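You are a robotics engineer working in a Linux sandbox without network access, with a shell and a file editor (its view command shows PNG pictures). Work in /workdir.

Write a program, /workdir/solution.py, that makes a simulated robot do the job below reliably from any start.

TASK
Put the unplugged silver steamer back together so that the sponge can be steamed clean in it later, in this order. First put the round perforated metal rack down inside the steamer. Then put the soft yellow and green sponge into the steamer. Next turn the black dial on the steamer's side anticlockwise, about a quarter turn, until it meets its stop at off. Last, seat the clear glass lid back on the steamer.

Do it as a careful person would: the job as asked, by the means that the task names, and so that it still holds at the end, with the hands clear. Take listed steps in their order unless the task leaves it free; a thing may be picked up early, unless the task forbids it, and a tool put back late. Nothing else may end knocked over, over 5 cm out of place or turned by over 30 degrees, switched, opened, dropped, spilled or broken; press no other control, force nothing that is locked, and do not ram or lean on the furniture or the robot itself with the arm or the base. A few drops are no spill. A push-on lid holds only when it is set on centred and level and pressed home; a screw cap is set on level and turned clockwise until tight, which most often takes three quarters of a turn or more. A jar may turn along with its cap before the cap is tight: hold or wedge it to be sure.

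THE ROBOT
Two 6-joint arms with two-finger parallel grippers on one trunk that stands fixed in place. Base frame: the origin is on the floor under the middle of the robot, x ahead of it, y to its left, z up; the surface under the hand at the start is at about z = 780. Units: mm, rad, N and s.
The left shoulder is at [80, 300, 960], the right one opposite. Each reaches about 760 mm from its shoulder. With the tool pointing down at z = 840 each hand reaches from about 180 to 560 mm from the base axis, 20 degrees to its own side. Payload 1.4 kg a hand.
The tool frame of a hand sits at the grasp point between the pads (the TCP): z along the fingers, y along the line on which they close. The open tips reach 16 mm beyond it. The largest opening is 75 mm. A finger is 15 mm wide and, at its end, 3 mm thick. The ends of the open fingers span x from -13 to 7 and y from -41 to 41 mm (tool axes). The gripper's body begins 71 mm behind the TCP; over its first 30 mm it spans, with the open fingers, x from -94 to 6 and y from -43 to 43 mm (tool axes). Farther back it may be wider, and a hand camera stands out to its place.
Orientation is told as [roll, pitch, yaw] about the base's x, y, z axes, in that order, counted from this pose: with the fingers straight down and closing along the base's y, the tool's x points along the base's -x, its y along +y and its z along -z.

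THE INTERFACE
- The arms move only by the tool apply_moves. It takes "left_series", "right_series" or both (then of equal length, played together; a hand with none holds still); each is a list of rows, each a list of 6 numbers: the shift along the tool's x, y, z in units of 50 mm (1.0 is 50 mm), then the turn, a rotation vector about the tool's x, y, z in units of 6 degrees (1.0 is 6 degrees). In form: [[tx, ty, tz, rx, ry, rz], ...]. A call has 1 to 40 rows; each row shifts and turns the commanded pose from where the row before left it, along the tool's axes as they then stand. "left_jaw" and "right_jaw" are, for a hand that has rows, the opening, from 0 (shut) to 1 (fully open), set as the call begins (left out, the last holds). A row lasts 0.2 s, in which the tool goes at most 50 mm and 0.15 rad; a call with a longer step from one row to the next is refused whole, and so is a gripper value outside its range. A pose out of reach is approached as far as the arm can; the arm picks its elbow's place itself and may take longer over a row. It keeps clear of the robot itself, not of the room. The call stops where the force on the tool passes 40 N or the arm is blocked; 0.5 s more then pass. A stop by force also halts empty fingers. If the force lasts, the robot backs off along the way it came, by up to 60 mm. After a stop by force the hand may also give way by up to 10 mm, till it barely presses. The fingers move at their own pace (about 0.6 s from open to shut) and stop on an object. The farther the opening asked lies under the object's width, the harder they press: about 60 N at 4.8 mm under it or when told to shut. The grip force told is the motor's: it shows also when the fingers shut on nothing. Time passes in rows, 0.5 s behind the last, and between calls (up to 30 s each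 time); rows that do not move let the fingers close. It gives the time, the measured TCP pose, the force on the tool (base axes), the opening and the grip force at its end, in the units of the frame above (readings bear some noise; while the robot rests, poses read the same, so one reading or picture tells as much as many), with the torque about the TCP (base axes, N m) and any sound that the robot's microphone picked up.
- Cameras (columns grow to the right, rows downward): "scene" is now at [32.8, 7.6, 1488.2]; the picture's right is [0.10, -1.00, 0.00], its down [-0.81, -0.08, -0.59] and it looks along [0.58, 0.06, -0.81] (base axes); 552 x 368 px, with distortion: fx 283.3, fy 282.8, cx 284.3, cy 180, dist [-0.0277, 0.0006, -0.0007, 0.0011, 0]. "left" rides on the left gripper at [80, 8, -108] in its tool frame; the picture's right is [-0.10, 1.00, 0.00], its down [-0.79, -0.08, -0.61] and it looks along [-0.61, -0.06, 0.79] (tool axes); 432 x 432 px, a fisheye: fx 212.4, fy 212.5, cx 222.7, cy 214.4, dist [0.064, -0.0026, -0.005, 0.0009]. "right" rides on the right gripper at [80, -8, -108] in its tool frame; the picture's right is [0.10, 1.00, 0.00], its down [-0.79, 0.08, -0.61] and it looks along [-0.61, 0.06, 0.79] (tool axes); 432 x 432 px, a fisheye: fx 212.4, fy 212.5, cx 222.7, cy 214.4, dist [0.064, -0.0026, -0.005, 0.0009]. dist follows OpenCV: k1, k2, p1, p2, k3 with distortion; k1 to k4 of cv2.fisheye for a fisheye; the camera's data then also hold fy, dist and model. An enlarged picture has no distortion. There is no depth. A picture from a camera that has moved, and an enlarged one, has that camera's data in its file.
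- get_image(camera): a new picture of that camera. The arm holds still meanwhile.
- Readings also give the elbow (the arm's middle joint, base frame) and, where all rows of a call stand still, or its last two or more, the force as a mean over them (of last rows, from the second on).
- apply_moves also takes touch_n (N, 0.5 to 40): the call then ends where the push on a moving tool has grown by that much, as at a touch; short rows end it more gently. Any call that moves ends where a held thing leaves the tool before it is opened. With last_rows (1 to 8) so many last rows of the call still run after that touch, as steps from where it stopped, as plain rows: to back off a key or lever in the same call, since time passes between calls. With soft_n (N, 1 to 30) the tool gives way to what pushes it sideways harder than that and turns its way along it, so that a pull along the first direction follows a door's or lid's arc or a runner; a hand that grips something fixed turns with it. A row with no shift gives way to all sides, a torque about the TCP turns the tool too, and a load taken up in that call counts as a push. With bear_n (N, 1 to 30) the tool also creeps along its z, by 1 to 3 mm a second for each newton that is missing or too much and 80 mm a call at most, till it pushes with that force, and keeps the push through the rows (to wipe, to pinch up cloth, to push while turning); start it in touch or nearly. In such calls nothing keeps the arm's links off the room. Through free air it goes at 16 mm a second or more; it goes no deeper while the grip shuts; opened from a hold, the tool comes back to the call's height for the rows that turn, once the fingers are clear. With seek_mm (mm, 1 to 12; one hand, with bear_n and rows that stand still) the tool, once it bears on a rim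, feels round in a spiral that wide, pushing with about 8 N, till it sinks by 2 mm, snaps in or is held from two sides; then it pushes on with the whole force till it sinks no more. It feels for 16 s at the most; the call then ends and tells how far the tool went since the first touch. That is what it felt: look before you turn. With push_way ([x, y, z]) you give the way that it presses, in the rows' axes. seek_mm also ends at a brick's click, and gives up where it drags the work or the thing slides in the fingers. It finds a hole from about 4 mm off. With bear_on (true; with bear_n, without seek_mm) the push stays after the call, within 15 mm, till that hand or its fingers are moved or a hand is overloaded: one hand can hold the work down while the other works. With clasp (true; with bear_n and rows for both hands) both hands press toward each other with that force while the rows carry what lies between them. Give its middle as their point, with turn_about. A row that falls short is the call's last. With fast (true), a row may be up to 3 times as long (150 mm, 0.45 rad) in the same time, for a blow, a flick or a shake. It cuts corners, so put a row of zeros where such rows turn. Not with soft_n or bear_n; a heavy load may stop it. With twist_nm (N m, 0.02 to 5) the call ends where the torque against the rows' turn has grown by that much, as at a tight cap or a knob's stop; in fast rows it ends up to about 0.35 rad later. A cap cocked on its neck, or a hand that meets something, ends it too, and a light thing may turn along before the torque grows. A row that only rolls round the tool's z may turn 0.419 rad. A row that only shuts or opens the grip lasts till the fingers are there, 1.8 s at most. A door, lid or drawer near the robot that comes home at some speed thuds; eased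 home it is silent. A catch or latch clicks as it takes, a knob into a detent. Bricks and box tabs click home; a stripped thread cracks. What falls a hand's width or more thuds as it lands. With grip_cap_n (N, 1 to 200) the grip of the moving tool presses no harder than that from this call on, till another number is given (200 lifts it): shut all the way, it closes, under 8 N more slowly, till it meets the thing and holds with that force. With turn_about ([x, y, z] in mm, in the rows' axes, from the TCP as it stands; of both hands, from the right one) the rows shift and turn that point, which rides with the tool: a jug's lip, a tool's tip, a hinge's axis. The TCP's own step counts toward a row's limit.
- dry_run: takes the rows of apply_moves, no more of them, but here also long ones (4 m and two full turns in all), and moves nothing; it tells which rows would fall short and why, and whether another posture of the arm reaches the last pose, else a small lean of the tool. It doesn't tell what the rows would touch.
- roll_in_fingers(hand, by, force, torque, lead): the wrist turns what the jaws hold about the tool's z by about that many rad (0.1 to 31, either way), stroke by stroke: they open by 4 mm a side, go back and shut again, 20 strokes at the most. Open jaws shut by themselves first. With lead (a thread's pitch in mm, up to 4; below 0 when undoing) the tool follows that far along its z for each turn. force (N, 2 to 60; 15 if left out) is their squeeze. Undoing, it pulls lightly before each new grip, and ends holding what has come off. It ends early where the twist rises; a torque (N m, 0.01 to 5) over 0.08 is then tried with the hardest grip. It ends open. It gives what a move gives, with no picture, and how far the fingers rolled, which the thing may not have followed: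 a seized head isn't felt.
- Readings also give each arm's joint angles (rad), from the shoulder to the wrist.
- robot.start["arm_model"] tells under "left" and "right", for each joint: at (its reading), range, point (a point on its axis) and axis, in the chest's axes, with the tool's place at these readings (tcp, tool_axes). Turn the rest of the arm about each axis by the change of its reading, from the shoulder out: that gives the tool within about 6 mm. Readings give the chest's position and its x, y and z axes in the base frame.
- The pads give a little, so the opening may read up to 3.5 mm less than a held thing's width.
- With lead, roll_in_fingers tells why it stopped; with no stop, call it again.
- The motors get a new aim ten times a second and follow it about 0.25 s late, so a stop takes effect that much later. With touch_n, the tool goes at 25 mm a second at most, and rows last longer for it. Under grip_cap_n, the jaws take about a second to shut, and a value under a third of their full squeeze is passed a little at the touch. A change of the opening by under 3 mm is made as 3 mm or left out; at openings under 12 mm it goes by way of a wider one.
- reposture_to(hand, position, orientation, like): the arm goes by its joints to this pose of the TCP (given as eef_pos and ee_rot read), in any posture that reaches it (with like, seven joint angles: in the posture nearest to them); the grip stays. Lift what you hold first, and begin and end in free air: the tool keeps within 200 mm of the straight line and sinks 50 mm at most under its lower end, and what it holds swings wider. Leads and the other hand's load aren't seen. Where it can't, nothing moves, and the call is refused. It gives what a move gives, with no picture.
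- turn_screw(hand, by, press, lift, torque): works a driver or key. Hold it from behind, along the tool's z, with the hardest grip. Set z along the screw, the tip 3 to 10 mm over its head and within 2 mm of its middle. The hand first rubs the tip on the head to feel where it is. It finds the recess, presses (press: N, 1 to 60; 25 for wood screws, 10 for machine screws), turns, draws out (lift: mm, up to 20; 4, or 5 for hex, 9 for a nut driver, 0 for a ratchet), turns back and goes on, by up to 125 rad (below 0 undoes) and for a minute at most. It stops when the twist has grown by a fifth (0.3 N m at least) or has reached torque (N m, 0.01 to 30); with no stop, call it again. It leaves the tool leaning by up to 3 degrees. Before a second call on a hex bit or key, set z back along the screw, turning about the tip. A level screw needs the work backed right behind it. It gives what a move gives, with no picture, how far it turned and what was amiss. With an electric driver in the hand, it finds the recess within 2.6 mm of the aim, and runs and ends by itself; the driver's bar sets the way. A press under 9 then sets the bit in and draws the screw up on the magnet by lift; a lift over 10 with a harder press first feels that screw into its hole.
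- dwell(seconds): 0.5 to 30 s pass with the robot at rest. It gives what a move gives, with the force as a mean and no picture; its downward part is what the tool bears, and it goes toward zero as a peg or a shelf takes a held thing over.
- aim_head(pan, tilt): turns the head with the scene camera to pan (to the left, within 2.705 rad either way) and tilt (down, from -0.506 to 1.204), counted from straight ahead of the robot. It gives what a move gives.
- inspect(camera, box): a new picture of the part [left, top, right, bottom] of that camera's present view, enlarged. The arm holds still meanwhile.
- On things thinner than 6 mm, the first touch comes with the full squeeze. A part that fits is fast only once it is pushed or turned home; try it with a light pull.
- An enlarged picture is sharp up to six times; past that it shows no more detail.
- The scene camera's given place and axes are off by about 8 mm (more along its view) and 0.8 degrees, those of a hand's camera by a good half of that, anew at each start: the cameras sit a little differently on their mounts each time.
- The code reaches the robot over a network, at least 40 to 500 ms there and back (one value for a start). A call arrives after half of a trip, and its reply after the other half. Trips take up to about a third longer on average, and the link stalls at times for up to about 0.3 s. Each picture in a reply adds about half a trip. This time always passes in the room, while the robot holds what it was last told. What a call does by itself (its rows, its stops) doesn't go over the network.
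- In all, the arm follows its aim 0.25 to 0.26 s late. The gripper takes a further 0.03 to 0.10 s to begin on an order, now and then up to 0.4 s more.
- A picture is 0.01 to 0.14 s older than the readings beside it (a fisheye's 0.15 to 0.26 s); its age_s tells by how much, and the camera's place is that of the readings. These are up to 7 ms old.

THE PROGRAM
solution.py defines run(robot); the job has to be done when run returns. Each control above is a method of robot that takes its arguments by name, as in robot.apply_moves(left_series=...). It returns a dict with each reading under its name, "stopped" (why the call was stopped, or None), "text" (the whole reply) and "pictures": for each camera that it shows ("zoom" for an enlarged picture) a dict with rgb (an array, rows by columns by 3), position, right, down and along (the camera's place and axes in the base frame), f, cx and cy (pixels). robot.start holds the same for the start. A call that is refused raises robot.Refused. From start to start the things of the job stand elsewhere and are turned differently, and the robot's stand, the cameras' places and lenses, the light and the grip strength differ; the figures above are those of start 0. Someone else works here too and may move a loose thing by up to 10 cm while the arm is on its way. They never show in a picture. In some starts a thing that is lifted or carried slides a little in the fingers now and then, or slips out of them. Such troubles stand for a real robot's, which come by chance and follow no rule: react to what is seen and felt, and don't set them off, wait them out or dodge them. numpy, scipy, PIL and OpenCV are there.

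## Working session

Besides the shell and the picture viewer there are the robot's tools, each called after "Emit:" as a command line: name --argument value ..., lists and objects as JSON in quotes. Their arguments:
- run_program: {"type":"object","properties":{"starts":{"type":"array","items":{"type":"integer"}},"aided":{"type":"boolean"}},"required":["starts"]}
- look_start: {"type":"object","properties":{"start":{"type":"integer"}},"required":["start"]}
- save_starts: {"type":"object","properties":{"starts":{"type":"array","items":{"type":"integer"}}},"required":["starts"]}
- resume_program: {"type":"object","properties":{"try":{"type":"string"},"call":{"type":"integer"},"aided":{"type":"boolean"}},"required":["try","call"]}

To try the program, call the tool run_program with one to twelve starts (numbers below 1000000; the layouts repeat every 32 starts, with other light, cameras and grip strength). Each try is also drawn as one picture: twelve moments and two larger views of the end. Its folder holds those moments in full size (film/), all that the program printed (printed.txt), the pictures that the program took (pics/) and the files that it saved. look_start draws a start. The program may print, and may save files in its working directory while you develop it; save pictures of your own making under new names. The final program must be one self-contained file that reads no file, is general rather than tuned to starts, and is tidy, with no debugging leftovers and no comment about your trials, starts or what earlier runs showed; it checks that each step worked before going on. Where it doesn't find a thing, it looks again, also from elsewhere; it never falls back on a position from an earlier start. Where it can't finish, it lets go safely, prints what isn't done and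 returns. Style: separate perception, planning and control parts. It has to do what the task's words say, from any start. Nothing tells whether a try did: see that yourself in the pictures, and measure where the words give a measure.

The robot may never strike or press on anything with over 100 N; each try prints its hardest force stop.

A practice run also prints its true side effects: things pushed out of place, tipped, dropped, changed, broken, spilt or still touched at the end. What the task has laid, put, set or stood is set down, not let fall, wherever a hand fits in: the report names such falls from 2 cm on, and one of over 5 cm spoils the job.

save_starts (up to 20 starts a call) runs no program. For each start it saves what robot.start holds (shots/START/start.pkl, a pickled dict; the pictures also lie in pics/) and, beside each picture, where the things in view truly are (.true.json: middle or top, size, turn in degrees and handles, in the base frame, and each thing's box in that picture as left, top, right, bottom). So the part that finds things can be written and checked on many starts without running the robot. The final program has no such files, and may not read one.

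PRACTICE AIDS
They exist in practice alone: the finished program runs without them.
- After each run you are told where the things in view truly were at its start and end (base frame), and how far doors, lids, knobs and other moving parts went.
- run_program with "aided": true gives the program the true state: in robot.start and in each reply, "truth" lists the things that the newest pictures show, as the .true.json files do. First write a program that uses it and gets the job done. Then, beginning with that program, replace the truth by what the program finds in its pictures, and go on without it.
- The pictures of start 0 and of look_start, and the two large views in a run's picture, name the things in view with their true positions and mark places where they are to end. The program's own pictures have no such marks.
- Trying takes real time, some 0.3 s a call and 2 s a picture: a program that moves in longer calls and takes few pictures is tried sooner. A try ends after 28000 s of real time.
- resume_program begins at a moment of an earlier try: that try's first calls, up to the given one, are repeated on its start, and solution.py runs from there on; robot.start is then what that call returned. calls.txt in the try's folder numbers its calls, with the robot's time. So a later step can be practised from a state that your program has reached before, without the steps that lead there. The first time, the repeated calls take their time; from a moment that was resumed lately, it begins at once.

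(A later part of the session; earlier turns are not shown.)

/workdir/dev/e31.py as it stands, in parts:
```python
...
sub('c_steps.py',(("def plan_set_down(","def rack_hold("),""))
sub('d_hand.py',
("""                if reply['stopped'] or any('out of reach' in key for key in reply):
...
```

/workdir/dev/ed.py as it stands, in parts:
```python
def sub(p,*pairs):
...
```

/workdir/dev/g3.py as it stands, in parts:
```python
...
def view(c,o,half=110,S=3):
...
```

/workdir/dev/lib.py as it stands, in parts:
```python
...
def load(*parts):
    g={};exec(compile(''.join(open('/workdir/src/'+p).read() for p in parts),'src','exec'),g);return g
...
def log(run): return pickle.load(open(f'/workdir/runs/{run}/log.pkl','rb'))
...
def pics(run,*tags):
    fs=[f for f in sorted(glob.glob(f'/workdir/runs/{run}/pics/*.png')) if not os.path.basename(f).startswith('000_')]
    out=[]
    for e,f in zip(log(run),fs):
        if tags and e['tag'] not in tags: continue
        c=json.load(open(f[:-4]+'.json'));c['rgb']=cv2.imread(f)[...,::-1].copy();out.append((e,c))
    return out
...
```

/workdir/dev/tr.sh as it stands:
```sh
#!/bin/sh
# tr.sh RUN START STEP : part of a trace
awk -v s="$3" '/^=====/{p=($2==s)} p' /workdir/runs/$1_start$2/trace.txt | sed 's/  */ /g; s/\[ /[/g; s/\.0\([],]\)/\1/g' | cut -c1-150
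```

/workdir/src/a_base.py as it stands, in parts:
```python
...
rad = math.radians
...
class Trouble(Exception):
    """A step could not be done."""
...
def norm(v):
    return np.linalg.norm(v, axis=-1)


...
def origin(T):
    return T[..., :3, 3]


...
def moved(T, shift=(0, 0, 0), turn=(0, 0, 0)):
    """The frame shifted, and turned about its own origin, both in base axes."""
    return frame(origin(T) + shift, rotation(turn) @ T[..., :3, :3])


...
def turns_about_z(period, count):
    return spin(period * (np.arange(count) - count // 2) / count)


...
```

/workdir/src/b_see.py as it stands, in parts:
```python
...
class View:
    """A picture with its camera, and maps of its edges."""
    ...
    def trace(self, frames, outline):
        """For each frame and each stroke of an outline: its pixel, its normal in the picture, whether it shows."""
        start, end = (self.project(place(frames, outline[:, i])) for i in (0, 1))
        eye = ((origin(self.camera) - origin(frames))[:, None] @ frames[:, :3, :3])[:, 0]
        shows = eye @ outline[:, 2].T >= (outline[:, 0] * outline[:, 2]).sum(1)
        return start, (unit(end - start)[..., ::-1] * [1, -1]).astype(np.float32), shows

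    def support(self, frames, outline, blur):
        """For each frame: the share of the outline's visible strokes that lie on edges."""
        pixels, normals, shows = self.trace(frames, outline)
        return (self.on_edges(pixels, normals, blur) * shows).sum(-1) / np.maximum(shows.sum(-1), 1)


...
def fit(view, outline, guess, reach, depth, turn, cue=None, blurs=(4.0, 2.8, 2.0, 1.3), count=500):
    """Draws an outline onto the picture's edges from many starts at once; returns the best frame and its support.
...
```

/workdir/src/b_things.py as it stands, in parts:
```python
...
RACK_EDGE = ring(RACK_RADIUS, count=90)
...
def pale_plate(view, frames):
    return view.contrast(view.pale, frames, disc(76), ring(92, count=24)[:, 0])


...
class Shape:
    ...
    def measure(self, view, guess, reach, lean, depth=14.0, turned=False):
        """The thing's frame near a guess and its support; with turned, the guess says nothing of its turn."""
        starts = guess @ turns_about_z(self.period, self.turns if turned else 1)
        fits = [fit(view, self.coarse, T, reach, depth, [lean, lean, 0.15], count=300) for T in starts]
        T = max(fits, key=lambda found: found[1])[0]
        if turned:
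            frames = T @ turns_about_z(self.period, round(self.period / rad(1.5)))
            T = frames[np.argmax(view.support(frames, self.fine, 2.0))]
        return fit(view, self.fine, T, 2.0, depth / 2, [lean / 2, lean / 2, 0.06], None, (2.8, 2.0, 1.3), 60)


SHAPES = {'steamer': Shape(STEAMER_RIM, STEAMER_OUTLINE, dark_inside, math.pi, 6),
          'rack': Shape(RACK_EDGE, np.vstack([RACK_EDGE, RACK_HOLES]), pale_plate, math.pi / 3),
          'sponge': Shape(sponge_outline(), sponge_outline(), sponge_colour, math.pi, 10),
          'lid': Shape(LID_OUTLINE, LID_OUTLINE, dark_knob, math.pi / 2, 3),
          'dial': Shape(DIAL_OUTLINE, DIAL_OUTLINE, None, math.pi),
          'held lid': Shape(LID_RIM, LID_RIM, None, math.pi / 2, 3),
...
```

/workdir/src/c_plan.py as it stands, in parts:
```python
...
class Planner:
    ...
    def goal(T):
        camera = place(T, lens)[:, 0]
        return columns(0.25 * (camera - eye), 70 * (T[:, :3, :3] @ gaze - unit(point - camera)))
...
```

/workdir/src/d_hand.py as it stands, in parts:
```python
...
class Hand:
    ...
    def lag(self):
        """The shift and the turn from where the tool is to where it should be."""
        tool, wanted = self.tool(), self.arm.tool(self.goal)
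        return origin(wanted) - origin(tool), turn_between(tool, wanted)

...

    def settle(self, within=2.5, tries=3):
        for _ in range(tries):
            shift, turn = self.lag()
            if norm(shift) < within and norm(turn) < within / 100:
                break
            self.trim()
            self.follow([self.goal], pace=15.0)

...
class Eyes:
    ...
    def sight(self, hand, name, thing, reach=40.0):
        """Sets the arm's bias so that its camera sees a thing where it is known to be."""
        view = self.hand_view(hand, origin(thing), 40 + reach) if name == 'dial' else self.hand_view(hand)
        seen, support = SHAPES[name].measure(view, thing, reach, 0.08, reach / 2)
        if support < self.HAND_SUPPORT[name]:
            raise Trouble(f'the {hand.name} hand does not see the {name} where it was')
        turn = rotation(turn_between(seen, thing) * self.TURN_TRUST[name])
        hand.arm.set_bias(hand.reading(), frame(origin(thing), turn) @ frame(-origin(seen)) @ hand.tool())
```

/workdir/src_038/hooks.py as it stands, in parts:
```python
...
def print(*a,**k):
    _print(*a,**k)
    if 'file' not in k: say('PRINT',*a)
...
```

View /workdir/dev/v.png

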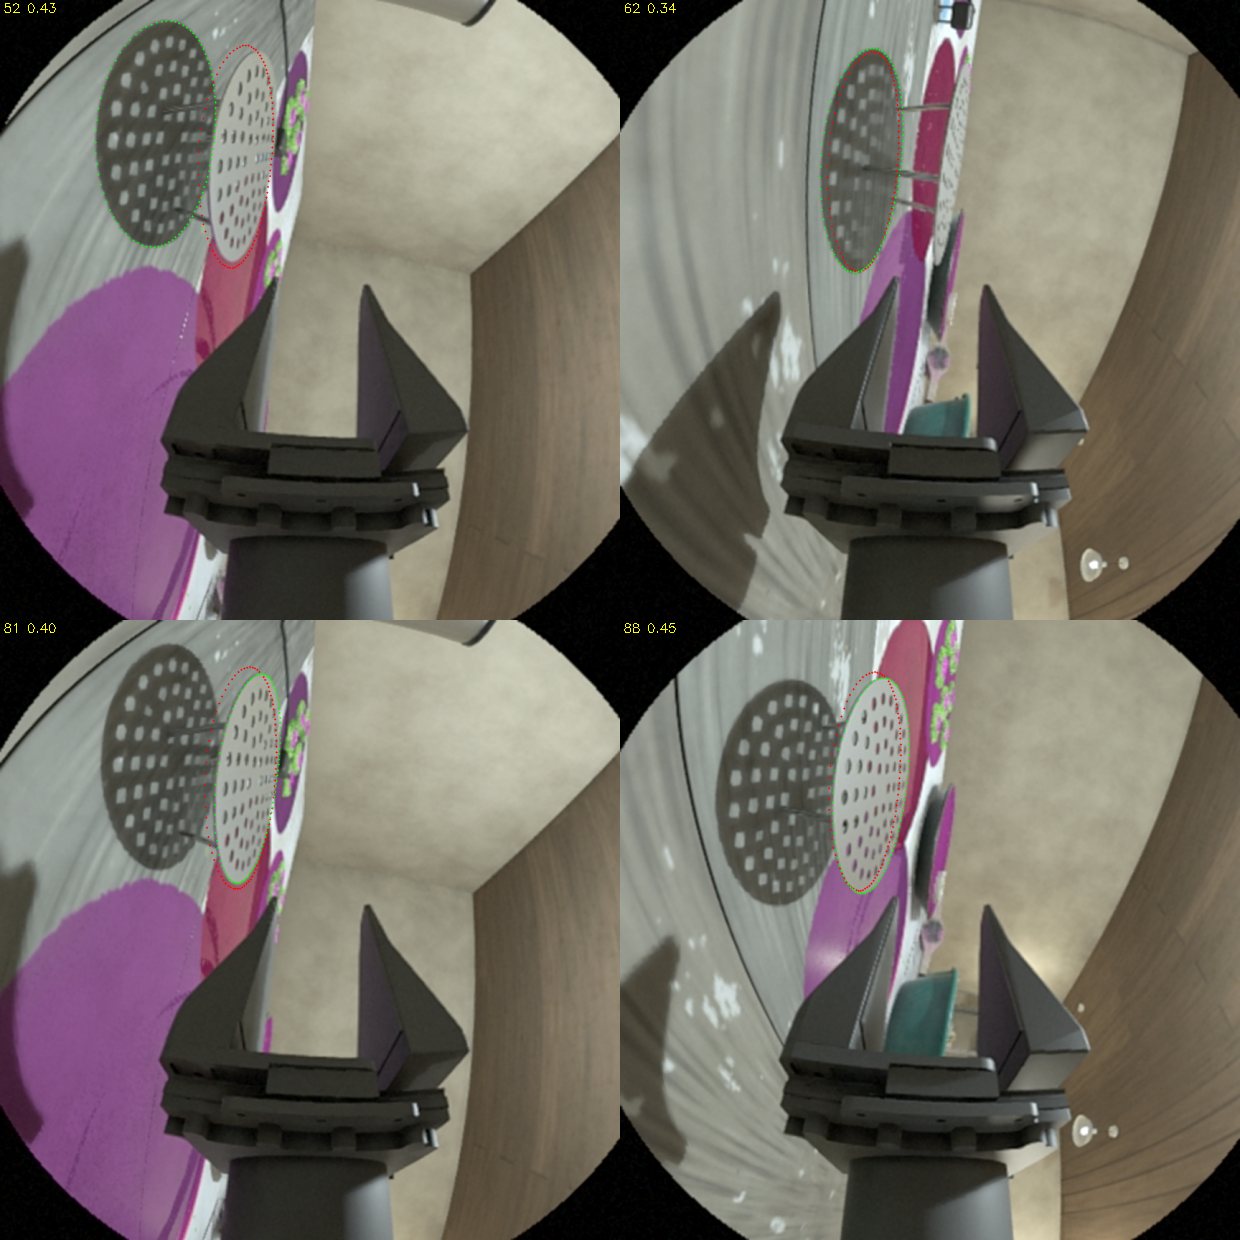

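```bash
cd /workdir/dev; cat > q2.py <<'E'
from lib import *
import collections
g=load('a_base.py','b_see.py','b_things.py')
from scipy.spatial.transform import Rotation
S=collections.defaultdict(list)
for r in sorted(glob.glob('/workdir/runs/0[34]*_start*/log.pkl')):
    run=r.split('/')[-2]
    try: L=log(run)
    except Exception as ex: continue
    for e in L:
        if e['tag'].startswith('sight') and 'fits' in e:
            name,guess,T,q,a,k=e['fits'][0]
            hand=e['args']['camera'];rd=e['readings']
            c=e['camera'][:3,3]
            S[name,e['tag'],a[0]].append((*(T-guess)[:3,3],q,run,e['n']))
for k,v in sorted(S.items()):
    d=np.array([x[:4] for x in v],float);n=np.linalg.norm(d[:,:3],axis=1)
    print(k,len(v),'|d| pct50/95/max',np.percentile(n,[50,95,100]),'z min/max',d[:,2].min().round(),d[:,2].max().round(),'q min/5/50',np.percentile(d[:,3],[0,5,50]).round(2)*100)
    for i in np.argsort(-n)[:3]: print('      ',np.array(v[i][:3]).round(),round(v[i][3],2),v[i][4:])
E
python q2.py
```

```text
('dial', 'sight<twist<turn_dial', 10.0) 75 |d| pct50/95/max [2.3 4.8 7.7] z min/max -4.0 2.0 q min/5/50 [45. 49. 57.]
       [ 1.  7. -4.] 0.53 ('034_start70', 107)
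       [-5.  2. -1.] 0.52 ('035_start73', 190)
       [ 5.  2. -0.] 0.49 ('035_start77', 153)
('dial', 'sight<twist<turn_dial', 35.0) 78 |d| pct50/95/max [13.2 23.9 27.8] z min/max -21.0 20.0 q min/5/50 [36. 43. 56.]
       [-20.  13.  15.] 0.61 ('044_start112', 344)
       [-18.   3.  20.] 0.64 ('035_start81', 201)
       [-23.  -4.  12.] 0.45 ('031_start56', 183)
('knob', 'sight<grasp_lid<seat_lid', 12.0) 53 |d| pct50/95/max [1.9 4.3 4.8] z min/max -2.0 2.0 q min/5/50 [46. 51. 57.]
       [-3. -3. -1.] 0.59 ('034_start51', 282)
       [2. 4. 2.] 0.57 ('033_start33', 96)
       [-3. -3. -2.] 0.62 ('034_start51', 298)
('knob', 'sight<grasp_lid<seat_lid', 40.0) 53 |d| pct50/95/max [13.5 23.7 32.9] z min/max -20.0 32.0 q min/5/50 [50. 53. 60.]
       [-5.  6. 32.] 0.61 ('033_start87', 19)
       [-2.  3. 24.] 0.61 ('033_start83', 126)
       [-2.  4. 24.] 0.52 ('033_start83', 169)
('knob', 'sight<pick_lid<put_lid', 12.0) 27 |d| pct50/95/max [2.1 3.6 3.8] z min/max 0.0 3.0 q min/5/50 [46. 50. 57.]
       [4. 0. 0.] 0.56 ('031_start46', 219)
       [-1. -3.  1.] 0.56 ('030_start87', 296)
       [-0.  1.  3.] 0.56 ('030_start33', 204)
('knob', 'sight<pick_lid<put_lid', 40.0) 27 |d| pct50/95/max [14.9 29.3 32.9] z min/max -18.0 32.0 q min/5/50 [49. 55. 60.]
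       [-6.  6. 32.] 0.58 ('030_start87', 267)
       [-5.  5. 32.] 0.58 ('030_start87', 292)
       [  4. -12. -18.] 0.6 ('030_start35', 211)
('knob', 'sight<pick_lid<run', 12.0) 32 |d| pct50/95/max [2.9 4.4 4.7] z min/max -3.0 4.0 q min/5/50 [51. 52. 57.]
       [-3.  1.  4.] 0.62 ('032_start87', 58)
       [-2. -3. -3.] 0.6 ('032_start83', 23)
       [-2.  1.  4.] 0.57 ('032_start87', 146)
('knob', 'sight<pick_lid<run', 40.0) 32 |d| pct50/95/max [14.1 34.9 34.9] z min/max -18.0 34.0 q min/5/50 [49. 52. 60.]
       [ 1. -7. 34.] 0.66 ('032_start87', 100)
       [ 1. -7. 34.] 0.66 ('032_start87', 55)
       [ 1. -7. 34.] 0.59 ('032_start87', 142)
('knob', 'sight<reach_round_knob<seat_lid', 12.0) 93 |d| pct50/95/max [1.7 3.7 4.5] z min/max -2.0 3.0 q min/5/50 [46. 50. 56.]
       [-3. -2. -2.] 0.62 ('036_start83', 22)
       [-3. -3. -2.] 0.63 ('038_start83', 25)
       [1. 4. 1.] 0.51 ('037_start94', 532)
('knob', 'sight<reach_round_knob<seat_lid', 40.0) 93 |d| pct50/95/max [11.3 20.  24.5] z min/max -20.0 24.0 q min/5/50 [44. 51. 60.]
       [-2.  4. 24.] 0.62 ('036_start83', 94)
       [-2.  3. 24.] 0.6 ('036_start83', 53)
       [  4. -12. -18.] 0.65 ('036_start35', 19)
('rack', 'sight<stand_off_rack<pick_rack', 40.0) 108 |d| pct50/95/max [11.  26.6 56.9] z min/max -52.0 17.0 q min/5/50 [15. 36. 44.]
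       [-22.  -2. -52.] 0.43 ('044_start107', 52)
       [ 23.  16. -15.] 0.37 ('030_start87', 54)
       [ 19.  16. -14.] 0.4 ('030_start87', 85)
('sponge', 'sight<pick_sponge<put_sponge', 15.0) 71 |d| pct50/95/max [ 2.4  5.9 18.8] z min/max -17.0 7.0 q min/5/50 [47. 50. 64.]
       [  9.  -1. -17.] 0.72 ('040_start97', 88)
       [  6.  -2. -13.] 0.54 ('030_start33', 147)
       [-1.  1.  7.] 0.5 ('035_start79', 108)
('sponge', 'sight<pick_sponge<put_sponge', 40.0) 75 |d| pct50/95/max [12.3 22.  27.9] z min/max -16.0 18.0 q min/5/50 [48. 51. 67.]
       [ 14. -19. -15.] 0.72 ('044_start113', 155)
       [ 10. -18. -14.] 0.71 ('035_start81', 127)
       [-15.  19.   2.] 0.59 ('035_start73', 122)
('steamer', 'sight<check_steamer<bias_over_steamer', 40.0) 76 |d| pct50/95/max [14.  25.9 29.4] z min/max -11.0 19.0 q min/5/50 [46. 49. 58.]
       [ 4. 22. 19.] 0.65 ('044_start113', 152)
       [19. 14. 10.] 0.57 ('030_start66', 181)
       [19. 14. 11.] 0.59 ('030_start66', 196)
('steamer', 'sight<check_steamer<grasp_rim', 40.0) 216 |d| pct50/95/max [13.8 26.6 35.7] z min/max -22.0 34.0 q min/5/50 [46. 53. 62.]
       [ 6. -9. 34.] 0.5 ('030_start87', 18)
       [  1. -13.  32.] 0.54 ('030_start87', 206)
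       [ -1. -27.  18.] 0.56 ('035_start85', 136)
('steamer', 'sight<check_steamer<level_rack', 40.0) 82 |d| pct50/95/max [ 5.2 10.2 15.3] z min/max -5.0 7.0 q min/5/50 [37. 43. 49.]
       [14.  5.  5.] 0.47 ('030_start87', 134)
       [  5. -11.   3.] 0.49 ('035_start81', 108)
       [ 7. -8.  3.] 0.53 ('044_start113', 136)
('steamer', 'sight<check_steamer<look_inside', 40.0) 251 |d| pct50/95/max [ 6.8 21.7 28.9] z min/max -10.0 21.0 q min/5/50 [39. 45. 56.]
       [ 2. 23. 17.] 0.6 ('044_start113', 132)
       [ -4. -26.  11.] 0.58 ('035_start85', 86)
       [ -4. -18.  21.] 0.44 ('030_start87', 119)
```

```bash
cd /workdir/dev; cat > q3.py <<'E'
from lib import *
g=load('a_base.py','b_see.py','b_things.py');globals().update(g)
rows=[]
for r in sorted(glob.glob('/workdir/runs/0[34]*_start*/log.pkl')):
    run=r.split('/')[-2]
    try: P=pics(run,'sight<stand_off_rack<pick_rack')
    except Exception as ex: continue
    for e,c in P:
        if 'fits' not in e: continue
        v=View(c);v.camera=e['camera']
        name,guess,T,q,a,k=e['fits'][0]
        if (run,e['n']) in(('044_start107',52),('044_start107',62)): T=fit(v,RACK_EDGE,moved(T,Z*56),20,10,[.08,.08,.1])[0]
        S,qs=fit(v,RACK_EDGE,moved(T,-Z*60),18,30,[.04,.04,.1],count=300)
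        qp=v.support(T[None],RACK_EDGE,1.3)[0]
        rows.append((run,e['n'],q,qp,pale_plate(v,T[None])[0],qs,pale_plate(v,S[None])[0],origin(S-T)))
for r in rows:
    if r[5]>r[3]-0.15 or r[4]<0 or r[2]<.3: print(r[0],r[1],'q %.2f plate %.2f cue %.2f | shadow %.2f cue %.2f'%r[2:7],r[7].round())
print(len(rows))
E
python q3.py
```

```text
030_start33 21 q 0.38 plate 0.62 cue 0.18 | shadow 0.47 cue -0.05 [-32.  -9. -54.]
030_start33 59 q 0.55 plate 0.75 cue 0.19 | shadow 0.60 cue -0.12 [-36.  -7. -51.]
030_start66 50 q 0.42 plate 0.78 cue 0.18 | shadow 0.65 cue -0.20 [-30. -10. -54.]
030_start66 74 q 0.43 plate 0.79 cue 0.19 | shadow 0.66 cue -0.21 [-30. -10. -54.]
030_start66 81 q 0.41 plate 0.78 cue 0.19 | shadow 0.66 cue -0.20 [-33.  -7. -53.]
030_start87 54 q 0.37 plate 0.69 cue 0.10 | shadow 0.81 cue -0.22 [-33. -15. -51.]
030_start87 61 q 0.41 plate 0.75 cue 0.12 | shadow 0.78 cue -0.20 [-29. -13. -53.]
030_start87 85 q 0.40 plate 0.71 cue 0.12 | shadow 0.79 cue -0.21 [-31. -15. -51.]
030_start87 92 q 0.47 plate 0.78 cue 0.18 | shadow 0.68 cue -0.20 [-33.  -6. -52.]
031_start44 51 q 0.45 plate 0.71 cue 0.11 | shadow 0.71 cue -0.22 [-33. -11. -51.]
031_start46 51 q 0.37 plate 0.69 cue 0.12 | shadow 0.74 cue -0.19 [-29. -13. -53.]
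031_start47 53 q 0.44 plate 0.68 cue 0.16 | shadow 0.72 cue -0.25 [-28. -12. -53.]
031_start50 61 q 0.43 plate 0.75 cue 0.20 | shadow 0.75 cue -0.23 [-30.  -7. -53.]
031_start54 49 q 0.42 plate 0.76 cue 0.20 | shadow 0.75 cue -0.21 [-34.  -5. -52.]
031_start54 56 q 0.46 plate 0.76 cue 0.16 | shadow 0.73 cue -0.22 [-33.  -9. -53.]
031_start56 52 q 0.47 plate 0.71 cue 0.16 | shadow 0.66 cue -0.08 [-26. -11. -55.]
031_start57 21 q 0.41 plate 0.70 cue 0.22 | shadow 0.69 cue -0.23 [-26.   5. -52.]
031_start58 21 q 0.38 plate 0.71 cue 0.13 | shadow 0.57 cue -0.16 [-32.  -6. -52.]
031_start60 21 q 0.40 plate 0.69 cue 0.14 | shadow 0.72 cue -0.19 [-30. -12. -53.]
031_start66 50 q 0.41 plate 0.79 cue 0.18 | shadow 0.68 cue -0.20 [-30.  -9. -54.]
034_start47 80 q 0.44 plate 0.70 cue 0.16 | shadow 0.73 cue -0.24 [-28. -12. -53.]
034_start59 50 q 0.41 plate 0.67 cue 0.13 | shadow 0.70 cue -0.22 [-27. -10. -54.]
034_start59 57 q 0.41 plate 0.72 cue 0.16 | shadow 0.69 cue -0.23 [-30.  -7. -53.]
034_start63 59 q 0.45 plate 0.75 cue 0.19 | shadow 0.71 cue -0.21 [-31.  -7. -53.]
034_start64 53 q 0.44 plate 0.69 cue 0.11 | shadow 0.74 cue -0.22 [-32. -10. -52.]
034_start65 21 q 0.46 plate 0.66 cue 0.14 | shadow 0.69 cue -0.22 [-33.  -9. -53.]
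034_start69 21 q 0.36 plate 0.66 cue 0.12 | shadow 0.73 cue -0.22 [-26. -12. -55.]
034_start70 21 q 0.34 plate 0.69 cue 0.18 | shadow 0.84 cue -0.22 [-39.  -7. -52.]
034_start72 21 q 0.39 plate 0.76 cue 0.17 | shadow 0.72 cue -0.17 [-36.  -8. -51.]
035_start73 50 q 0.44 plate 0.79 cue 0.16 | shadow 0.67 cue -0.17 [-31.  -4. -51.]
035_start73 57 q 0.36 plate 0.66 cue 0.14 | shadow 0.71 cue -0.21 [-30.  -4. -53.]
035_start74 21 q 0.43 plate 0.71 cue 0.13 | shadow 0.74 cue -0.18 [-33. -10. -52.]
035_start75 52 q 0.42 plate 0.79 cue 0.19 | shadow 0.72 cue -0.21 [-32.   1. -52.]
035_start75 59 q 0.45 plate 0.80 cue 0.19 | shadow 0.70 cue -0.20 [-30.  -2. -53.]
035_start76 53 q 0.42 plate 0.68 cue 0.09 | shadow 0.72 cue -0.23 [-33. -12. -51.]
035_start77 21 q 0.48 plate 0.78 cue 0.15 | shadow 0.68 cue -0.16 [-26. -16. -53.]
035_start78 51 q 0.35 plate 0.70 cue 0.10 | shadow 0.77 cue -0.21 [-29. -13. -53.]
035_start79 52 q 0.48 plate 0.71 cue 0.14 | shadow 0.73 cue -0.24 [-28. -12. -53.]
035_start80 51 q 0.47 plate 0.76 cue 0.18 | shadow 0.71 cue -0.20 [-27.  -8. -54.]
035_start80 58 q 0.50 plate 0.79 cue 0.17 | shadow 0.72 cue -0.20 [-30.  -7. -53.]
035_start82 63 q 0.15 plate 0.48 cue -0.10 | shadow 0.24 cue -0.09 [-13.  11. -85.]
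035_start85 52 q 0.40 plate 0.70 cue 0.15 | shadow 0.69 cue -0.25 [-33. -10. -52.]
035_start85 59 q 0.40 plate 0.70 cue 0.13 | shadow 0.71 cue -0.23 [-32. -11. -53.]
037_start68 52 q 0.42 plate 0.71 cue 0.12 | shadow 0.72 cue -0.22 [-31. -10. -52.]
037_start73 50 q 0.40 plate 0.79 cue 0.17 | shadow 0.70 cue -0.20 [-33.  -4. -51.]
037_start73 57 q 0.34 plate 0.64 cue 0.14 | shadow 0.73 cue -0.21 [-30.  -4. -53.]
037_start77 21 q 0.48 plate 0.79 cue 0.15 | shadow 0.67 cue -0.17 [-26. -16. -52.]
037_start82 54 q 0.41 plate 0.79 cue 0.18 | shadow 0.74 cue -0.22 [-32.  -4. -52.]
037_start82 62 q 0.41 plate 0.75 cue 0.19 | shadow 0.75 cue -0.22 [-31.  -6. -53.]
037_start86 49 q 0.43 plate 0.74 cue 0.18 | shadow 0.71 cue -0.21 [-34.  -6. -52.]
037_start86 56 q 0.45 plate 0.73 cue 0.18 | shadow 0.66 cue -0.21 [-31.  -9. -53.]
037_start88 50 q 0.44 plate 0.73 cue 0.10 | shadow 0.73 cue -0.19 [-25.  -9. -55.]
037_start89 21 q 0.38 plate 0.67 cue 0.19 | shadow 0.69 cue -0.24 [-25.   5. -53.]
037_start89 30 q 0.45 plate 0.83 cue 0.19 | shadow 0.72 cue -0.22 [-32.  -6. -52.]
037_start90 21 q 0.38 plate 0.69 cue 0.16 | shadow 0.57 cue -0.20 [-31.  -6. -53.]
037_start91 51 q 0.47 plate 0.70 cue 0.14 | shadow 0.69 cue -0.19 [-27. -11. -54.]
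037_start91 58 q 0.42 plate 0.68 cue 0.16 | shadow 0.73 cue -0.26 [-31.  -7. -53.]
037_start92 21 q 0.42 plate 0.72 cue 0.15 | shadow 0.74 cue -0.22 [-30. -11. -53.]
037_start93 62 q 0.43 plate 0.71 cue 0.13 | shadow 0.69 cue -0.22 [-24. -10. -54.]
037_start93 69 q 0.39 plate 0.66 cue 0.14 | shadow 0.73 cue -0.24 [-25.  -9. -54.]
037_start94 54 q 0.43 plate 0.78 cue 0.14 | shadow 0.71 cue -0.20 [-28. -10. -53.]
040_start104 21 q 0.41 plate 0.72 cue 0.19 | shadow 0.65 cue -0.18 [-34.  -7. -51.]
040_start105 52 q 0.44 plate 0.81 cue 0.17 | shadow 0.73 cue -0.22 [-34.  -4. -51.]
040_start105 59 q 0.39 plate 0.71 cue 0.16 | shadow 0.75 cue -0.25 [-31.  -4. -53.]
040_start96 55 q 0.49 plate 0.67 cue 0.13 | shadow 0.67 cue -0.16 [-31. -10. -51.]
040_start97 21 q 0.47 plate 0.56 cue 0.13 | shadow 0.56 cue -0.09 [-32.  -9. -52.]
041_start105 50 q 0.46 plate 0.83 cue 0.18 | shadow 0.72 cue -0.22 [-33.  -4. -51.]
041_start105 57 q 0.39 plate 0.69 cue 0.15 | shadow 0.75 cue -0.24 [-30.  -4. -53.]
044_start105 50 q 0.45 plate 0.82 cue 0.17 | shadow 0.72 cue -0.23 [-34.  -4. -51.]
044_start105 57 q 0.40 plate 0.68 cue 0.15 | shadow 0.76 cue -0.23 [-30.  -4. -53.]
044_start107 52 q 0.43 plate 0.57 cue 0.15 | shadow 0.83 cue -0.22 [ -4.   3. -64.]
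044_start107 62 q 0.34 plate 0.67 cue -0.04 | shadow 0.41 cue -0.17 [  1.   6. -49.]
044_start107 81 q 0.40 plate 0.75 cue 0.15 | shadow 0.85 cue -0.21 [-31. -11. -52.]
044_start107 88 q 0.45 plate 0.79 cue 0.19 | shadow 0.70 cue -0.19 [-28.   0. -54.]
044_start108 53 q 0.43 plate 0.70 cue 0.11 | shadow 0.71 cue -0.23 [-32. -10. -52.]
044_start109 21 q 0.54 plate 0.79 cue 0.19 | shadow 0.67 cue -0.20 [-24. -14. -53.]
044_start110 51 q 0.49 plate 0.74 cue 0.12 | shadow 0.69 cue -0.22 [-28. -13. -52.]
044_start111 52 q 0.41 plate 0.71 cue 0.16 | shadow 0.72 cue -0.24 [-28. -12. -53.]
044_start112 111 q 0.51 plate 0.78 cue 0.17 | shadow 0.69 cue -0.19 [-27.  -9. -54.]
044_start112 118 q 0.48 plate 0.76 cue 0.17 | shadow 0.70 cue -0.18 [-30.  -6. -53.]
044_start114 53 q 0.42 plate 0.79 cue 0.19 | shadow 0.81 cue -0.24 [-35.  -5. -51.]
044_start114 61 q 0.40 plate 0.77 cue 0.21 | shadow 0.85 cue -0.24 [-32.  -7. -53.]
044_start91 52 q 0.47 plate 0.69 cue 0.14 | shadow 0.69 cue -0.22 [-27. -11. -53.]
044_start91 59 q 0.43 plate 0.67 cue 0.15 | shadow 0.73 cue -0.26 [-30.  -7. -53.]
044_start94 51 q 0.44 plate 0.79 cue 0.15 | shadow 0.71 cue -0.20 [-28. -10. -53.]
044_start97 21 q 0.47 plate 0.59 cue 0.13 | shadow 0.56 cue -0.09 [-32.  -9. -52.]
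108
```

```bash
cd /workdir; cp -r src src_044; cd dev; cat > q4.py <<'E'
from lib import *
import collections
g=load('a_base.py','b_see.py','b_things.py');globals().update(g)
def measure(self, view, guess, reach, lean, depth=14.0, turned=False):
        starts = guess @ turns_about_z(self.period, self.turns if turned else 1)
        fits = [fit(view, self.coarse, T, reach, depth, [lean, lean, 0.15], self.cue, count=300) for T in starts]
        T = max(fits, key=lambda found: found[1])[0]
        if turned:
            frames = T @ turns_about_z(self.period, round(self.period / rad(1.5)))
            T = frames[np.argmax(view.support(frames, self.fine, 2.0))]
        return fit(view, self.fine, T, 2.0, depth / 2, [lean / 2, lean / 2, 0.06], None, (2.8, 2.0, 1.3), 60)
n=collections.Counter()
for r in sorted(glob.glob('/workdir/runs/0[34]*_start*/log.pkl')):
    run=r.split('/')[-2]
    try: P=pics(run,'sight<stand_off_rack<pick_rack')
    except Exception as ex: continue
    for e,c in P:
        if 'fits' not in e: continue
        v=View(c);v.camera=e['camera']
        name,guess,T,q,a,k=e['fits'][0]
        T2,q2=measure(SHAPES[name],v,guess,*a,**k);n[name]+=1
        if norm(origin(T2-T))>1.5 or abs(q2-q)>.04: print(run,e['n'],name,round(q,2),round(q2,2),origin(T2-T).round(),origin(T2-guess).round())
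print(n)
E
python q4.py
cat > q5.py <<'E'
import glob,re,collections,numpy as np
S=collections.defaultdict(list)
for f in sorted(glob.glob('/workdir/runs/0[34]*_start*/trace.txt')):
    for l in open(f):
        m=re.match(r'\s+(\d+) ([lr]) (\S+) .* lag \[([^\]]*)\]',l)
        if m and m[3]!='both': S[m[3]].append((np.linalg.norm([float(x) for x in m[4].split()]),f.split('/')[-2],m[1],m[4]))
for k,v in sorted(S.items()):
    if len(v)<20: continue
    v.sort(reverse=True);d=np.array([x[0] for x in v])
    print(k,len(v),np.percentile(d,[50,95,99]).round(),[(round(x[0]),x[1],x[2]) for x in v[:3]])
E
python q5.py
```

```text
035_start82 63 rack 0.15 0.41 [-16.  52.  30.] [ 1. 36. 44.]
044_start107 52 rack 0.43 0.41 [31. 12. 52.] [ 8. 10. -0.]
Counter({'rack': 108})
bring_to<lower_lid 508 [ 4.  9. 12.] [(28, '036_start83', '71'), (17, '035_start85', '212'), (13, '038_start35', '87')]
bring_to<seat_lid 232 [ 5. 14. 21.] [(26, '031_start44', '390'), (23, '031_start44', '388'), (22, '031_start58', '202')]
go<bias_over_steamer 76 [1. 3. 5.] [(6, '035_start80', '121'), (4, '034_start63', '109'), (4, '030_start33', '140')]
go<grasp_lid 53 [2. 4. 5.] [(5, '033_start83', '51'), (4, '035_start78', '192'), (4, '033_start33', '17')]
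go<grasp_rim 216 [1. 4. 5.] [(5, '035_start82', '243'), (5, '044_start94', '19'), (5, '030_start87', '17')]
go<level_rack 82 [ 4.  9. 10.] [(11, '031_start66', '86'), (10, '044_start113', '135'), (10, '030_start35', '81')]
go<look_inside 251 [ 3.  8. 11.] [(13, '035_start80', '112'), (11, '044_start113', '180'), (11, '044_start113', '142')]
go<lower_lid 127 [ 7. 17. 25.] [(32, '038_start94', '182'), (26, '038_start94', '132'), (24, '037_start89', '147')]
go<lower_rack 72 [ 5. 11. 12.] [(13, '037_start88', '62'), (12, '031_start44', '62'), (12, '035_start84', '69')]
go<lower_sponge 71 [3. 6. 6.] [(6, '035_start81', '138'), (6, '031_start50', '128'), (6, '030_start87', '185')]
go<pick_lid 59 [2. 5. 7.] [(7, '030_start35', '184'), (7, '030_start35', '209'), (6, '031_start44', '358')]
go<pick_sponge 76 [1. 3. 4.] [(5, '030_start35', '124'), (4, '034_start69', '74'), (4, '035_start81', '125')]
go<reach_round_knob 95 [2. 4. 6.] [(7, '037_start92', '133'), (6, '038_start77', '110'), (5, '038_start44', '67')]
go<read_dial 149 [ 2.  5. 26.] [(36, '034_start63', '199'), (27, '034_start59', '226'), (24, '037_start91', '225')]
go<rest 954 [2. 4. 7.] [(147, '037_start91', '228'), (128, '034_start59', '229'), (66, '034_start63', '202')]
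go<seat_lid 49 [ 7. 17. 22.] [(24, '031_start57', '152'), (21, '032_start83', '110'), (17, '030_start33', '239')]
go<stand_off_rack 108 [2. 4. 7.] [(8, '034_start63', '50'), (7, '037_start93', '67'), (5, '031_start66', '48')]
go<twist 78 [2. 4. 6.] [(8, '040_start96', '175'), (5, '034_start63', '180'), (4, '034_start51', '254')]
grasp_lid<seat_lid 106 [2. 5. 9.] [(11, '033_start83', '58'), (9, '033_start83', '94'), (9, '033_start83', '130')]
grasp_rim<carry_steamer 432 [2. 4. 5.] [(6, '040_start96', '25'), (5, '034_start51', '202'), (5, '044_start112', '220')]
leave<level_rack 81 [3. 5. 7.] [(8, '044_start107', '129'), (6, '034_start67', '74'), (6, '035_start77', '60')]
leave<lower_rack 67 [ 7. 13. 14.] [(14, '035_start84', '88'), (13, '044_start91', '82'), (13, '034_start69', '49')]
leave<lower_sponge 63 [4. 8. 9.] [(9, '040_start96', '129'), (9, '031_start60', '95'), (8, '034_start63', '134')]
leave<pick_rack 33 [ 4. 10. 65.] [(90, '044_start107', '59'), (14, '037_start89', '27'), (8, '031_start57', '28')]
leave<release_rim 212 [2. 6. 7.] [(9, '035_start82', '272'), (8, '037_start73', '41'), (7, '034_start47', '37')]
leave<rest 39 [ 4. 16. 27.] [(29, '034_start47', '257'), (23, '034_start47', '299'), (15, '035_start77', '202')]
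leave<seat_lid 89 [4. 8. 9.] [(12, '037_start92', '161'), (8, '040_start96', '231'), (8, '038_start52', '90')]
leave<slide_lid_home 44 [ 3.  8. 10.] [(10, '033_start83', '83'), (9, '034_start47', '339'), (8, '035_start81', '251')]
leave<twist 66 [ 5. 11. 38.] [(41, '037_start91', '224'), (36, '034_start59', '225'), (22, '034_start63', '198')]
level_rack<put_rack 263 [ 3. 19. 25.] [(29, '034_start67', '56'), (28, '034_start67', '55'), (25, '035_start73', '93')]
lift<pick_lid 117 [21. 42. 44.] [(44, '032_start87', '152'), (44, '032_start87', '109'), (43, '032_start87', '151')]
lift<pick_rack 144 [ 5. 17. 20.] [(20, '044_start107', '97'), (20, '044_start94', '60'), (19, '037_start94', '63')]
lift<pick_sponge 142 [1. 4. 6.] [(9, '031_start58', '88'), (6, '044_start94', '128'), (6, '035_start84', '130')]
lift<seat_lid 261 [14. 39. 43.] [(47, '038_start94', '127'), (44, '038_start44', '174'), (44, '038_start78', '171')]
lower<lower_rack 272 [ 3.  9. 14.] [(20, '044_start94', '69'), (16, '035_start81', '79'), (14, '035_start73', '78')]
lower<lower_sponge 268 [ 3.  8. 11.] [(16, '035_start74', '87'), (12, '044_start113', '171'), (11, '037_start94', '125')]
lower_lid<lower_lid 32 [ 3. 23. 42.] [(44, '038_start94', '180'), (36, '038_start94', '130'), (13, '038_start94', '77')]
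lower_lid<seat_lid 141 [ 5. 11. 27.] [(28, '033_start83', '63'), (27, '036_start83', '105'), (26, '036_start83', '64')]
lower_rack<put_rack 204 [ 4. 13. 15.] [(20, '035_start73', '79'), (17, '034_start72', '43'), (15, '037_start73', '80')]
lower_sponge<put_sponge 134 [3. 8. 9.] [(12, '044_start114', '126'), (10, '031_start50', '134'), (8, '037_start73', '123')]
pick_lid<put_lid 54 [2. 5. 6.] [(7, '030_start35', '212'), (5, '030_start35', '187'), (5, '031_start58', '152')]
pick_lid<run 64 [ 2.  8. 11.] [(12, '032_start83', '65'), (11, '032_start83', '148'), (9, '032_start87', '147')]
pick_rack<put_rack 145 [2. 4. 5.] [(8, '030_start33', '34'), (6, '034_start65', '34'), (5, '044_start97', '34')]
pick_sponge<put_sponge 217 [ 2.  5. 42.] [(43, '030_start66', '215'), (43, '030_start66', '185'), (42, '030_start66', '200')]
prepare<attempt 138 [1. 3. 3.] [(4, '034_start64', '1'), (3, '037_start82', '4'), (3, '035_start77', '4')]
prepare<run 64 [1. 2. 3.] [(3, '033_start35', '4'), (3, '036_start83', '4'), (3, '036_start52', '1')]
put_back<recover 30 [ 3. 13. 22.] [(25, '035_start78', '225'), (14, '030_start33', '218'), (12, '030_start33', '219')]
reach_round_knob<seat_lid 186 [2. 5. 8.] [(14, '038_start94', '122'), (9, '038_start94', '174'), (8, '037_start92', '136')]
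relax<seat_lid 26 [1. 2. 3.] [(3, '032_start60', '49'), (2, '032_start46', '128'), (2, '032_start35', '163')]
release<lower_lid 82 [ 4.  9. 14.] [(17, '037_start92', '158'), (13, '036_start44', '40'), (12, '038_start44', '141')]
release<slide_lid_home 24 [2. 6. 6.] [(6, '044_start94', '245'), (6, '044_start107', '337'), (4, '037_start94', '421')]
seat_lid<put_lid 64 [ 5. 17. 22.] [(24, '031_start44', '392'), (21, '031_start58', '204'), (20, '031_start57', '150')]
seat_lid<run 171 [ 9. 13. 20.] [(42, '032_start87', '64'), (29, '032_start83', '108'), (16, '032_start83', '135')]
settle<grasp_lid 39 [2. 5. 6.] [(6, '033_start44', '65'), (5, '033_start83', '97'), (5, '033_start83', '174')]
settle<lower_lid 404 [ 3.  8. 24.] [(46, '033_start83', '64'), (39, '038_start94', '181'), (34, '036_start83', '69')]
settle<lower_rack 118 [ 4. 11. 14.] [(14, '035_start84', '73'), (14, '034_start59', '74'), (13, '035_start84', '72')]
settle<lower_sponge 41 [ 4. 11. 11.] [(11, '035_start79', '116'), (11, '035_start79', '117'), (11, '044_start91', '137')]
settle<pick_lid 56 [2. 5. 7.] [(8, '032_start87', '106'), (6, '032_start46', '143'), (5, '032_start87', '148')]
settle<pick_rack 43 [2. 4. 5.] [(5, '035_start81', '62'), (4, '030_start35', '29'), (4, '034_start39', '27')]
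settle<pick_sponge 78 [ 2. 11. 35.] [(36, '030_start66', '171'), (34, '030_start66', '216'), (34, '030_start66', '201')]
settle<reach_round_knob 82 [2. 5. 7.] [(7, '038_start94', '123'), (7, '036_start52', '92'), (7, '036_start83', '100')]
settle<seat_lid 148 [ 2.  9. 15.] [(50, '032_start83', '109'), (17, '032_start87', '65'), (13, '030_start87', '311')]
settle<stand_off_rack 33 [ 2. 30. 32.] [(33, '044_start107', '54'), (31, '044_start107', '55'), (29, '044_start107', '64')]
settle<twist 138 [3. 7. 9.] [(9, '040_start104', '122'), (9, '034_start72', '119'), (9, '034_start63', '187')]
slide_lid_home<seat_lid 125 [ 6. 14. 18.] [(19, '034_start47', '254'), (18, '034_start47', '252'), (17, '034_start47', '250')]
stand_off_rack<pick_rack 107 [ 2.  5. 30.] [(36, '044_start107', '53'), (31, '044_start107', '63'), (12, '037_start89', '22')]
twist<turn_dial 363 [ 3.  9. 12.] [(14, '034_start51', '247'), (13, '044_start97', '133'), (12, '034_start51', '248')]
```

```bash
cd /workdir; sh dev/tr.sh 035 82 put_rack | grep -v 'both\|TRUE dial' | awk '$1>=48 && $1<=75 || /TRUE rack|PRINT|legs|!!/' | head -40
```

```text
 48 fit steamer measure<find 0.70 [488.6 8.5 1021.3] yaw 180 tilt 0.6 high 92 off [-3. 2. 1.] [0. 0. -90.]
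 50 fit rack measure<find 0.91 [623.1 -227.4 840. ] yaw 24 tilt 0.0 high 8 off [-1. 1. 0.] [-0. -0. 24.]
 51 r go<stand_off_rack [517 -289 918][14 12 91] lag [1 0 2] 0.3 sag [0 0 0 0 0 0] F [1 -1 2] op 40.1
 53 fit rack sight<stand_off_rack 0.52 [633.4 -220.2 828.3] yaw -95 tilt 1.9 high 146 off [10. 7. -12.] [1. 2. 0.]
 TRUE rack c [642, -240, 818] y -54.0 t 45
 54 r stand_off_rack<pick_rack [560 -278 844][14 5 90] lag [0 0 -3] 0.7 sag [0 0 0 0 0 0] F [-2 0 3] op 40.1
 55 r settle<stand_off_rack [561 -278 844][14 5 90] lag [-1 0 -2] 0.5 sag [0 0 0 0 0 0] F [-1 0 3] op 40.1
 56 r settle<stand_off_rack [561 -278 844][14 5 90] lag [-1 0 -2] 0.6 sag [0 0 0 1 0 0] F [-2 0 3] op 40.0
 legs_shown 0.07 yaw 24
 legs_shown 0.11 yaw 84
 59 r leave<pick_rack [503 -294 923][14 11 90] lag [2 -1 6] 0.6 sag [0 0 0 1 0 0] F [3 0 -3] op 40.1
 60 r go<stand_off_rack [529 -305 910][23 6 90] lag [1 0 0] 0.4 sag [0 0 0 0 0 0] F [-2 1 4] op 40.1
 62 fit rack measure<shifted 0.08 [531.6 -288.6 848.5] yaw 19 tilt 1.7 high 164 off [-7. -17. 8.] [0. 2. -6.]
 63 fit rack sight<stand_off_rack 0.15 [639.9 -243.4 853.9] yaw -156 tilt 1.3 high -13 off [17. -16. 14.] [-0. -1. -1.]
PRINT put_rack: the right hand does not see the rack where it was
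 64 r go<rest [233 -626 1008][-62 60 0] lag [1 0 2] 0.3 sag [0 0 0 0 0 0] F [2 -2 0] op 40.1
 66 fit steamer measure<find 0.71 [488.7 8.5 1021.2] yaw 180 tilt 0.6 high 89 off [-3. 2. 1.] [0. 0. -90.]
 68 fit rack measure<find 0.05 [335.1 -182.8 859.8] yaw 10 tilt 1.5 high -4 off [17. 3. 20.] [-0. -1. 10.]
 69 fit rack measure<find 0.06 [657.3 329.9 834.4] yaw -16 tilt 0.5 high -8 off [3. -0. -6.] [-0. -1. -16.]
 70 fit rack measure<find 0.07 [479. 159. 853.1] yaw -20 tilt 2.8 high -138 off [-7. -9. 13.] [-2. 2. -20.]
 73 fit rack measure<find 0.06 [322.6 -183. 870.6] yaw -17 tilt 0.7 high -97 off [5. 3. 31.] [-1. -0. -17.]
 74 fit rack measure<find 0.08 [625. -142. 826.7] yaw -12 tilt 4.7 high -127 off [7. -4. -13.] [-4. 2. -12.]
 75 fit rack measure<find 0.08 [499. 174.1 829.4] yaw 6 tilt 3.3 high 161 off [7. -6. -11.] [1. 3. 6.]
PRINT put_rack: the rack is not to be seen in the steamer
PRINT put_rack: the rack is not to be seen in the steamer
PRINT put_rack: the rack is not to be seen in the steamer
PRINT put_rack: the rack is not to be seen in the steamer
PRINT put_rack: the rack is not to be seen in the steamer
PRINT put_rack: the rack is not to be seen in the steamer
PRINT put_rack: the rack is not to be seen in the steamer
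PRINT put_rack: the rack is not to be seen in the steamer
```

```bash
cd /workdir/dev; cat > q4.py <<'E'
from lib import *
import collections
g=load('a_base.py','b_see.py','b_things.py');globals().update(g)
def measure(self, view, guess, reach, lean, depth=14.0, turned=False):
        starts = guess @ turns_about_z(self.period, self.turns if turned else 1)
        fits = [fit(view, self.coarse, T, reach, depth, [lean, lean, 0.15], self.cue, count=300) for T in starts]
        T = max(fits, key=lambda found: found[1])[0]
        if turned:
            frames = T @ turns_about_z(self.period, round(self.period / rad(1.5)))
            T = frames[np.argmax(view.support(frames, self.fine, 2.0))]
        return fit(view, self.fine, T, 2.0, depth / 2, [lean / 2, lean / 2, 0.06], None, (2.8, 2.0, 1.3), 60)
n=collections.Counter()
for r in sorted(glob.glob('/workdir/runs/%s_start*/log.pkl'%sys.argv[1])):
    run=r.split('/')[-2]
    for e,c in pics(run):
        if 'fits' not in e: continue
        v=View(c);v.camera=e['camera']
        name,guess,T,q,a,k=e['fits'][0]
        if SHAPES[name].cue is None or q<.2: continue
        if name in('steamer','sponge','lid') and e['tag'].startswith('measure<find') and n[name,'f']%4: n[name,'f']+=1;continue
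        if e['tag'].startswith('measure<find'): n[name,'f']+=1
        T2,q2=measure(SHAPES[name],v,guess,*a,**k);n[name]+=1
        if norm(origin(T2-T))>1.5 or abs(q2-q)>.04: print(run,e['n'],e['tag'],name,round(q,2),round(q2,2),origin(T2-T).round(),origin(T2-guess).round(),flush=True)
print(n)
E
(OMP_NUM_THREADS=1 python q4.py 044 > q4a.txt &  OMP_NUM_THREADS=1 python q4.py 037 > q4b.txt; wait); cat q4a.txt q4b.txt
```

```text
044_start105 120 lower_sponge<put_sponge<attempt sponge 0.48 0.48 [-2. -1.  1.] [ 3. -5. -3.]
044_start107 52 sight<stand_off_rack<pick_rack rack 0.43 0.41 [31. 12. 52.] [ 8. 10. -0.]
044_start107 291 measure<shifted<recheck lid 0.32 0.32 [-11.  -4.  15.] [14.  3. 18.]
044_start110 113 lower_sponge<put_sponge<attempt sponge 0.48 0.37 [-2. -2. -6.] [ 0. -0. -3.]
044_start112 218 sight<check_steamer<grasp_rim steamer 0.57 0.59 [ 1.  0. -0.] [-3.  9. 15.]
044_start113 159 sight<pick_sponge<put_sponge sponge 0.56 0.55 [ 1.  2. -4.] [-1.  2. -0.]
044_start113 169 lower_sponge<put_sponge<attempt sponge 0.46 0.44 [-4. -5. -5.] [-4. -4. -0.]
Counter({'steamer': 158, ('steamer', 'f'): 92, 'rack': 69, 'sponge': 42, ('lid', 'f'): 38, ('rack', 'f'): 25, ('sponge', 'f'): 24, 'lid': 12})
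037_start68 119 lower_sponge<put_sponge<attempt sponge 0.47 0.46 [-1. -1. -2.] [-7. -3.  2.]
037_start88 117 lower_sponge<put_sponge<attempt sponge 0.45 0.41 [ -6. -11.  -3.] [-3.  1. -1.]
037_start88 196 measure<shifted<recheck lid 0.31 0.31 [-1. -0.  2.] [12.  4. 15.]
037_start89 92 lower_sponge<put_sponge<attempt sponge 0.52 0.43 [4. 4. 2.] [-5.  2.  6.]
037_start89 149 measure<shifted<recheck steamer 0.22 0.23 [ 45. -25. -31.] [ 29. -15.  -3.]
037_start91 120 lower_sponge<put_sponge<attempt sponge 0.51 0.5 [ 6.  2. -2.] [-2. -2.  2.]
037_start93 53 measure<find<find rack 0.44 0.45 [ 5. -1. -5.] [ 1.  4. -2.]
037_start93 241 measure<shifted<recheck lid 0.27 0.25 [ 10.   7. -17.] [10. -1.  3.]
Counter({'steamer': 119, ('steamer', 'f'): 76, 'rack': 67, ('lid', 'f'): 52, 'sponge': 42, ('rack', 'f'): 25, ('sponge', 'f'): 24, 'lid': 16})
```

```bash
cd /workdir/dev; cat ed.py; cat > e1.py <<'E'
from ed import sub
sub('b_things.py',
("def measure(self, view, guess, reach, lean, depth=14.0, turned=False):\n        \"\"\"The thing's frame","def measure(self, view, guess, reach, lean, depth=14.0, turned=False, cue=None):\n        \"\"\"The thing's frame"),
("[lean, lean, 0.15], count=300)","[lean, lean, 0.15], cue, count=300)"))
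sub('d_hand.py',
("        seen, support = SHAPES[name].measure(view, thing, reach, 0.08, reach / 2)\n",
 "        cue = pale_plate if name == 'rack' else None  # the rack's shadow has the same outline as its plate\n"
 "        seen, support = SHAPES[name].measure(view, thing, reach, 0.08, reach / 2, cue=cue)\n"),
("""    def settle(self, within=2.5, tries=3):
        for _ in range(tries):
            shift, turn = self.lag()
""","""    def settle(self, within=2.5, tries=3):
        \"\"\"Trims the lead till the tool is at its goal. An empty hand that lags far behind is not pushed on.\"\"\"
        for _ in range(tries):
            shift, turn = self.lag()
            if self.load is None and self.unclasp is None and norm(shift) > 22:
                raise Trouble(f'something is in the way of the {self.name} hand')
"""))
E
python e1.py; cd ..; grep -n "settle(" src/e_job.py | wc -l; grep -n "unclasp" src/*.py
```

```text
def sub(p,*pairs):
    p='/workdir/src/'+p;s=open(p).read()
    for a,b in pairs:
        if isinstance(a,tuple):
            i=s.index(a[0]);j=s.index(a[1],i) if a[1] else len(s);s=s[:i]+b+s[j:]
        else:
            assert a in s,(p,a);s=s.replace(a,b)
    open(p,'w').write(s)
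18
src/d_hand.py:48:        self.load, self.source, self.unclasp = None, None, None
src/d_hand.py:176:            if self.load is None and self.unclasp is None and norm(shift) > 22:
src/d_hand.py:199:        self.unclasp = None
src/e_job.py:130:            if hand.unclasp is not None:
src/e_job.py:131:                hand.let_go(hand.unclasp)
src/e_job.py:187:            hand.unclasp = 52
src/e_job.py:277:        hand.unclasp = 40
src/e_job.py:402:        hand.unclasp = FULL_OPENING
src/e_job.py:469:        hand.unclasp = 27
src/e_job.py:547:        hand.unclasp = 70
```

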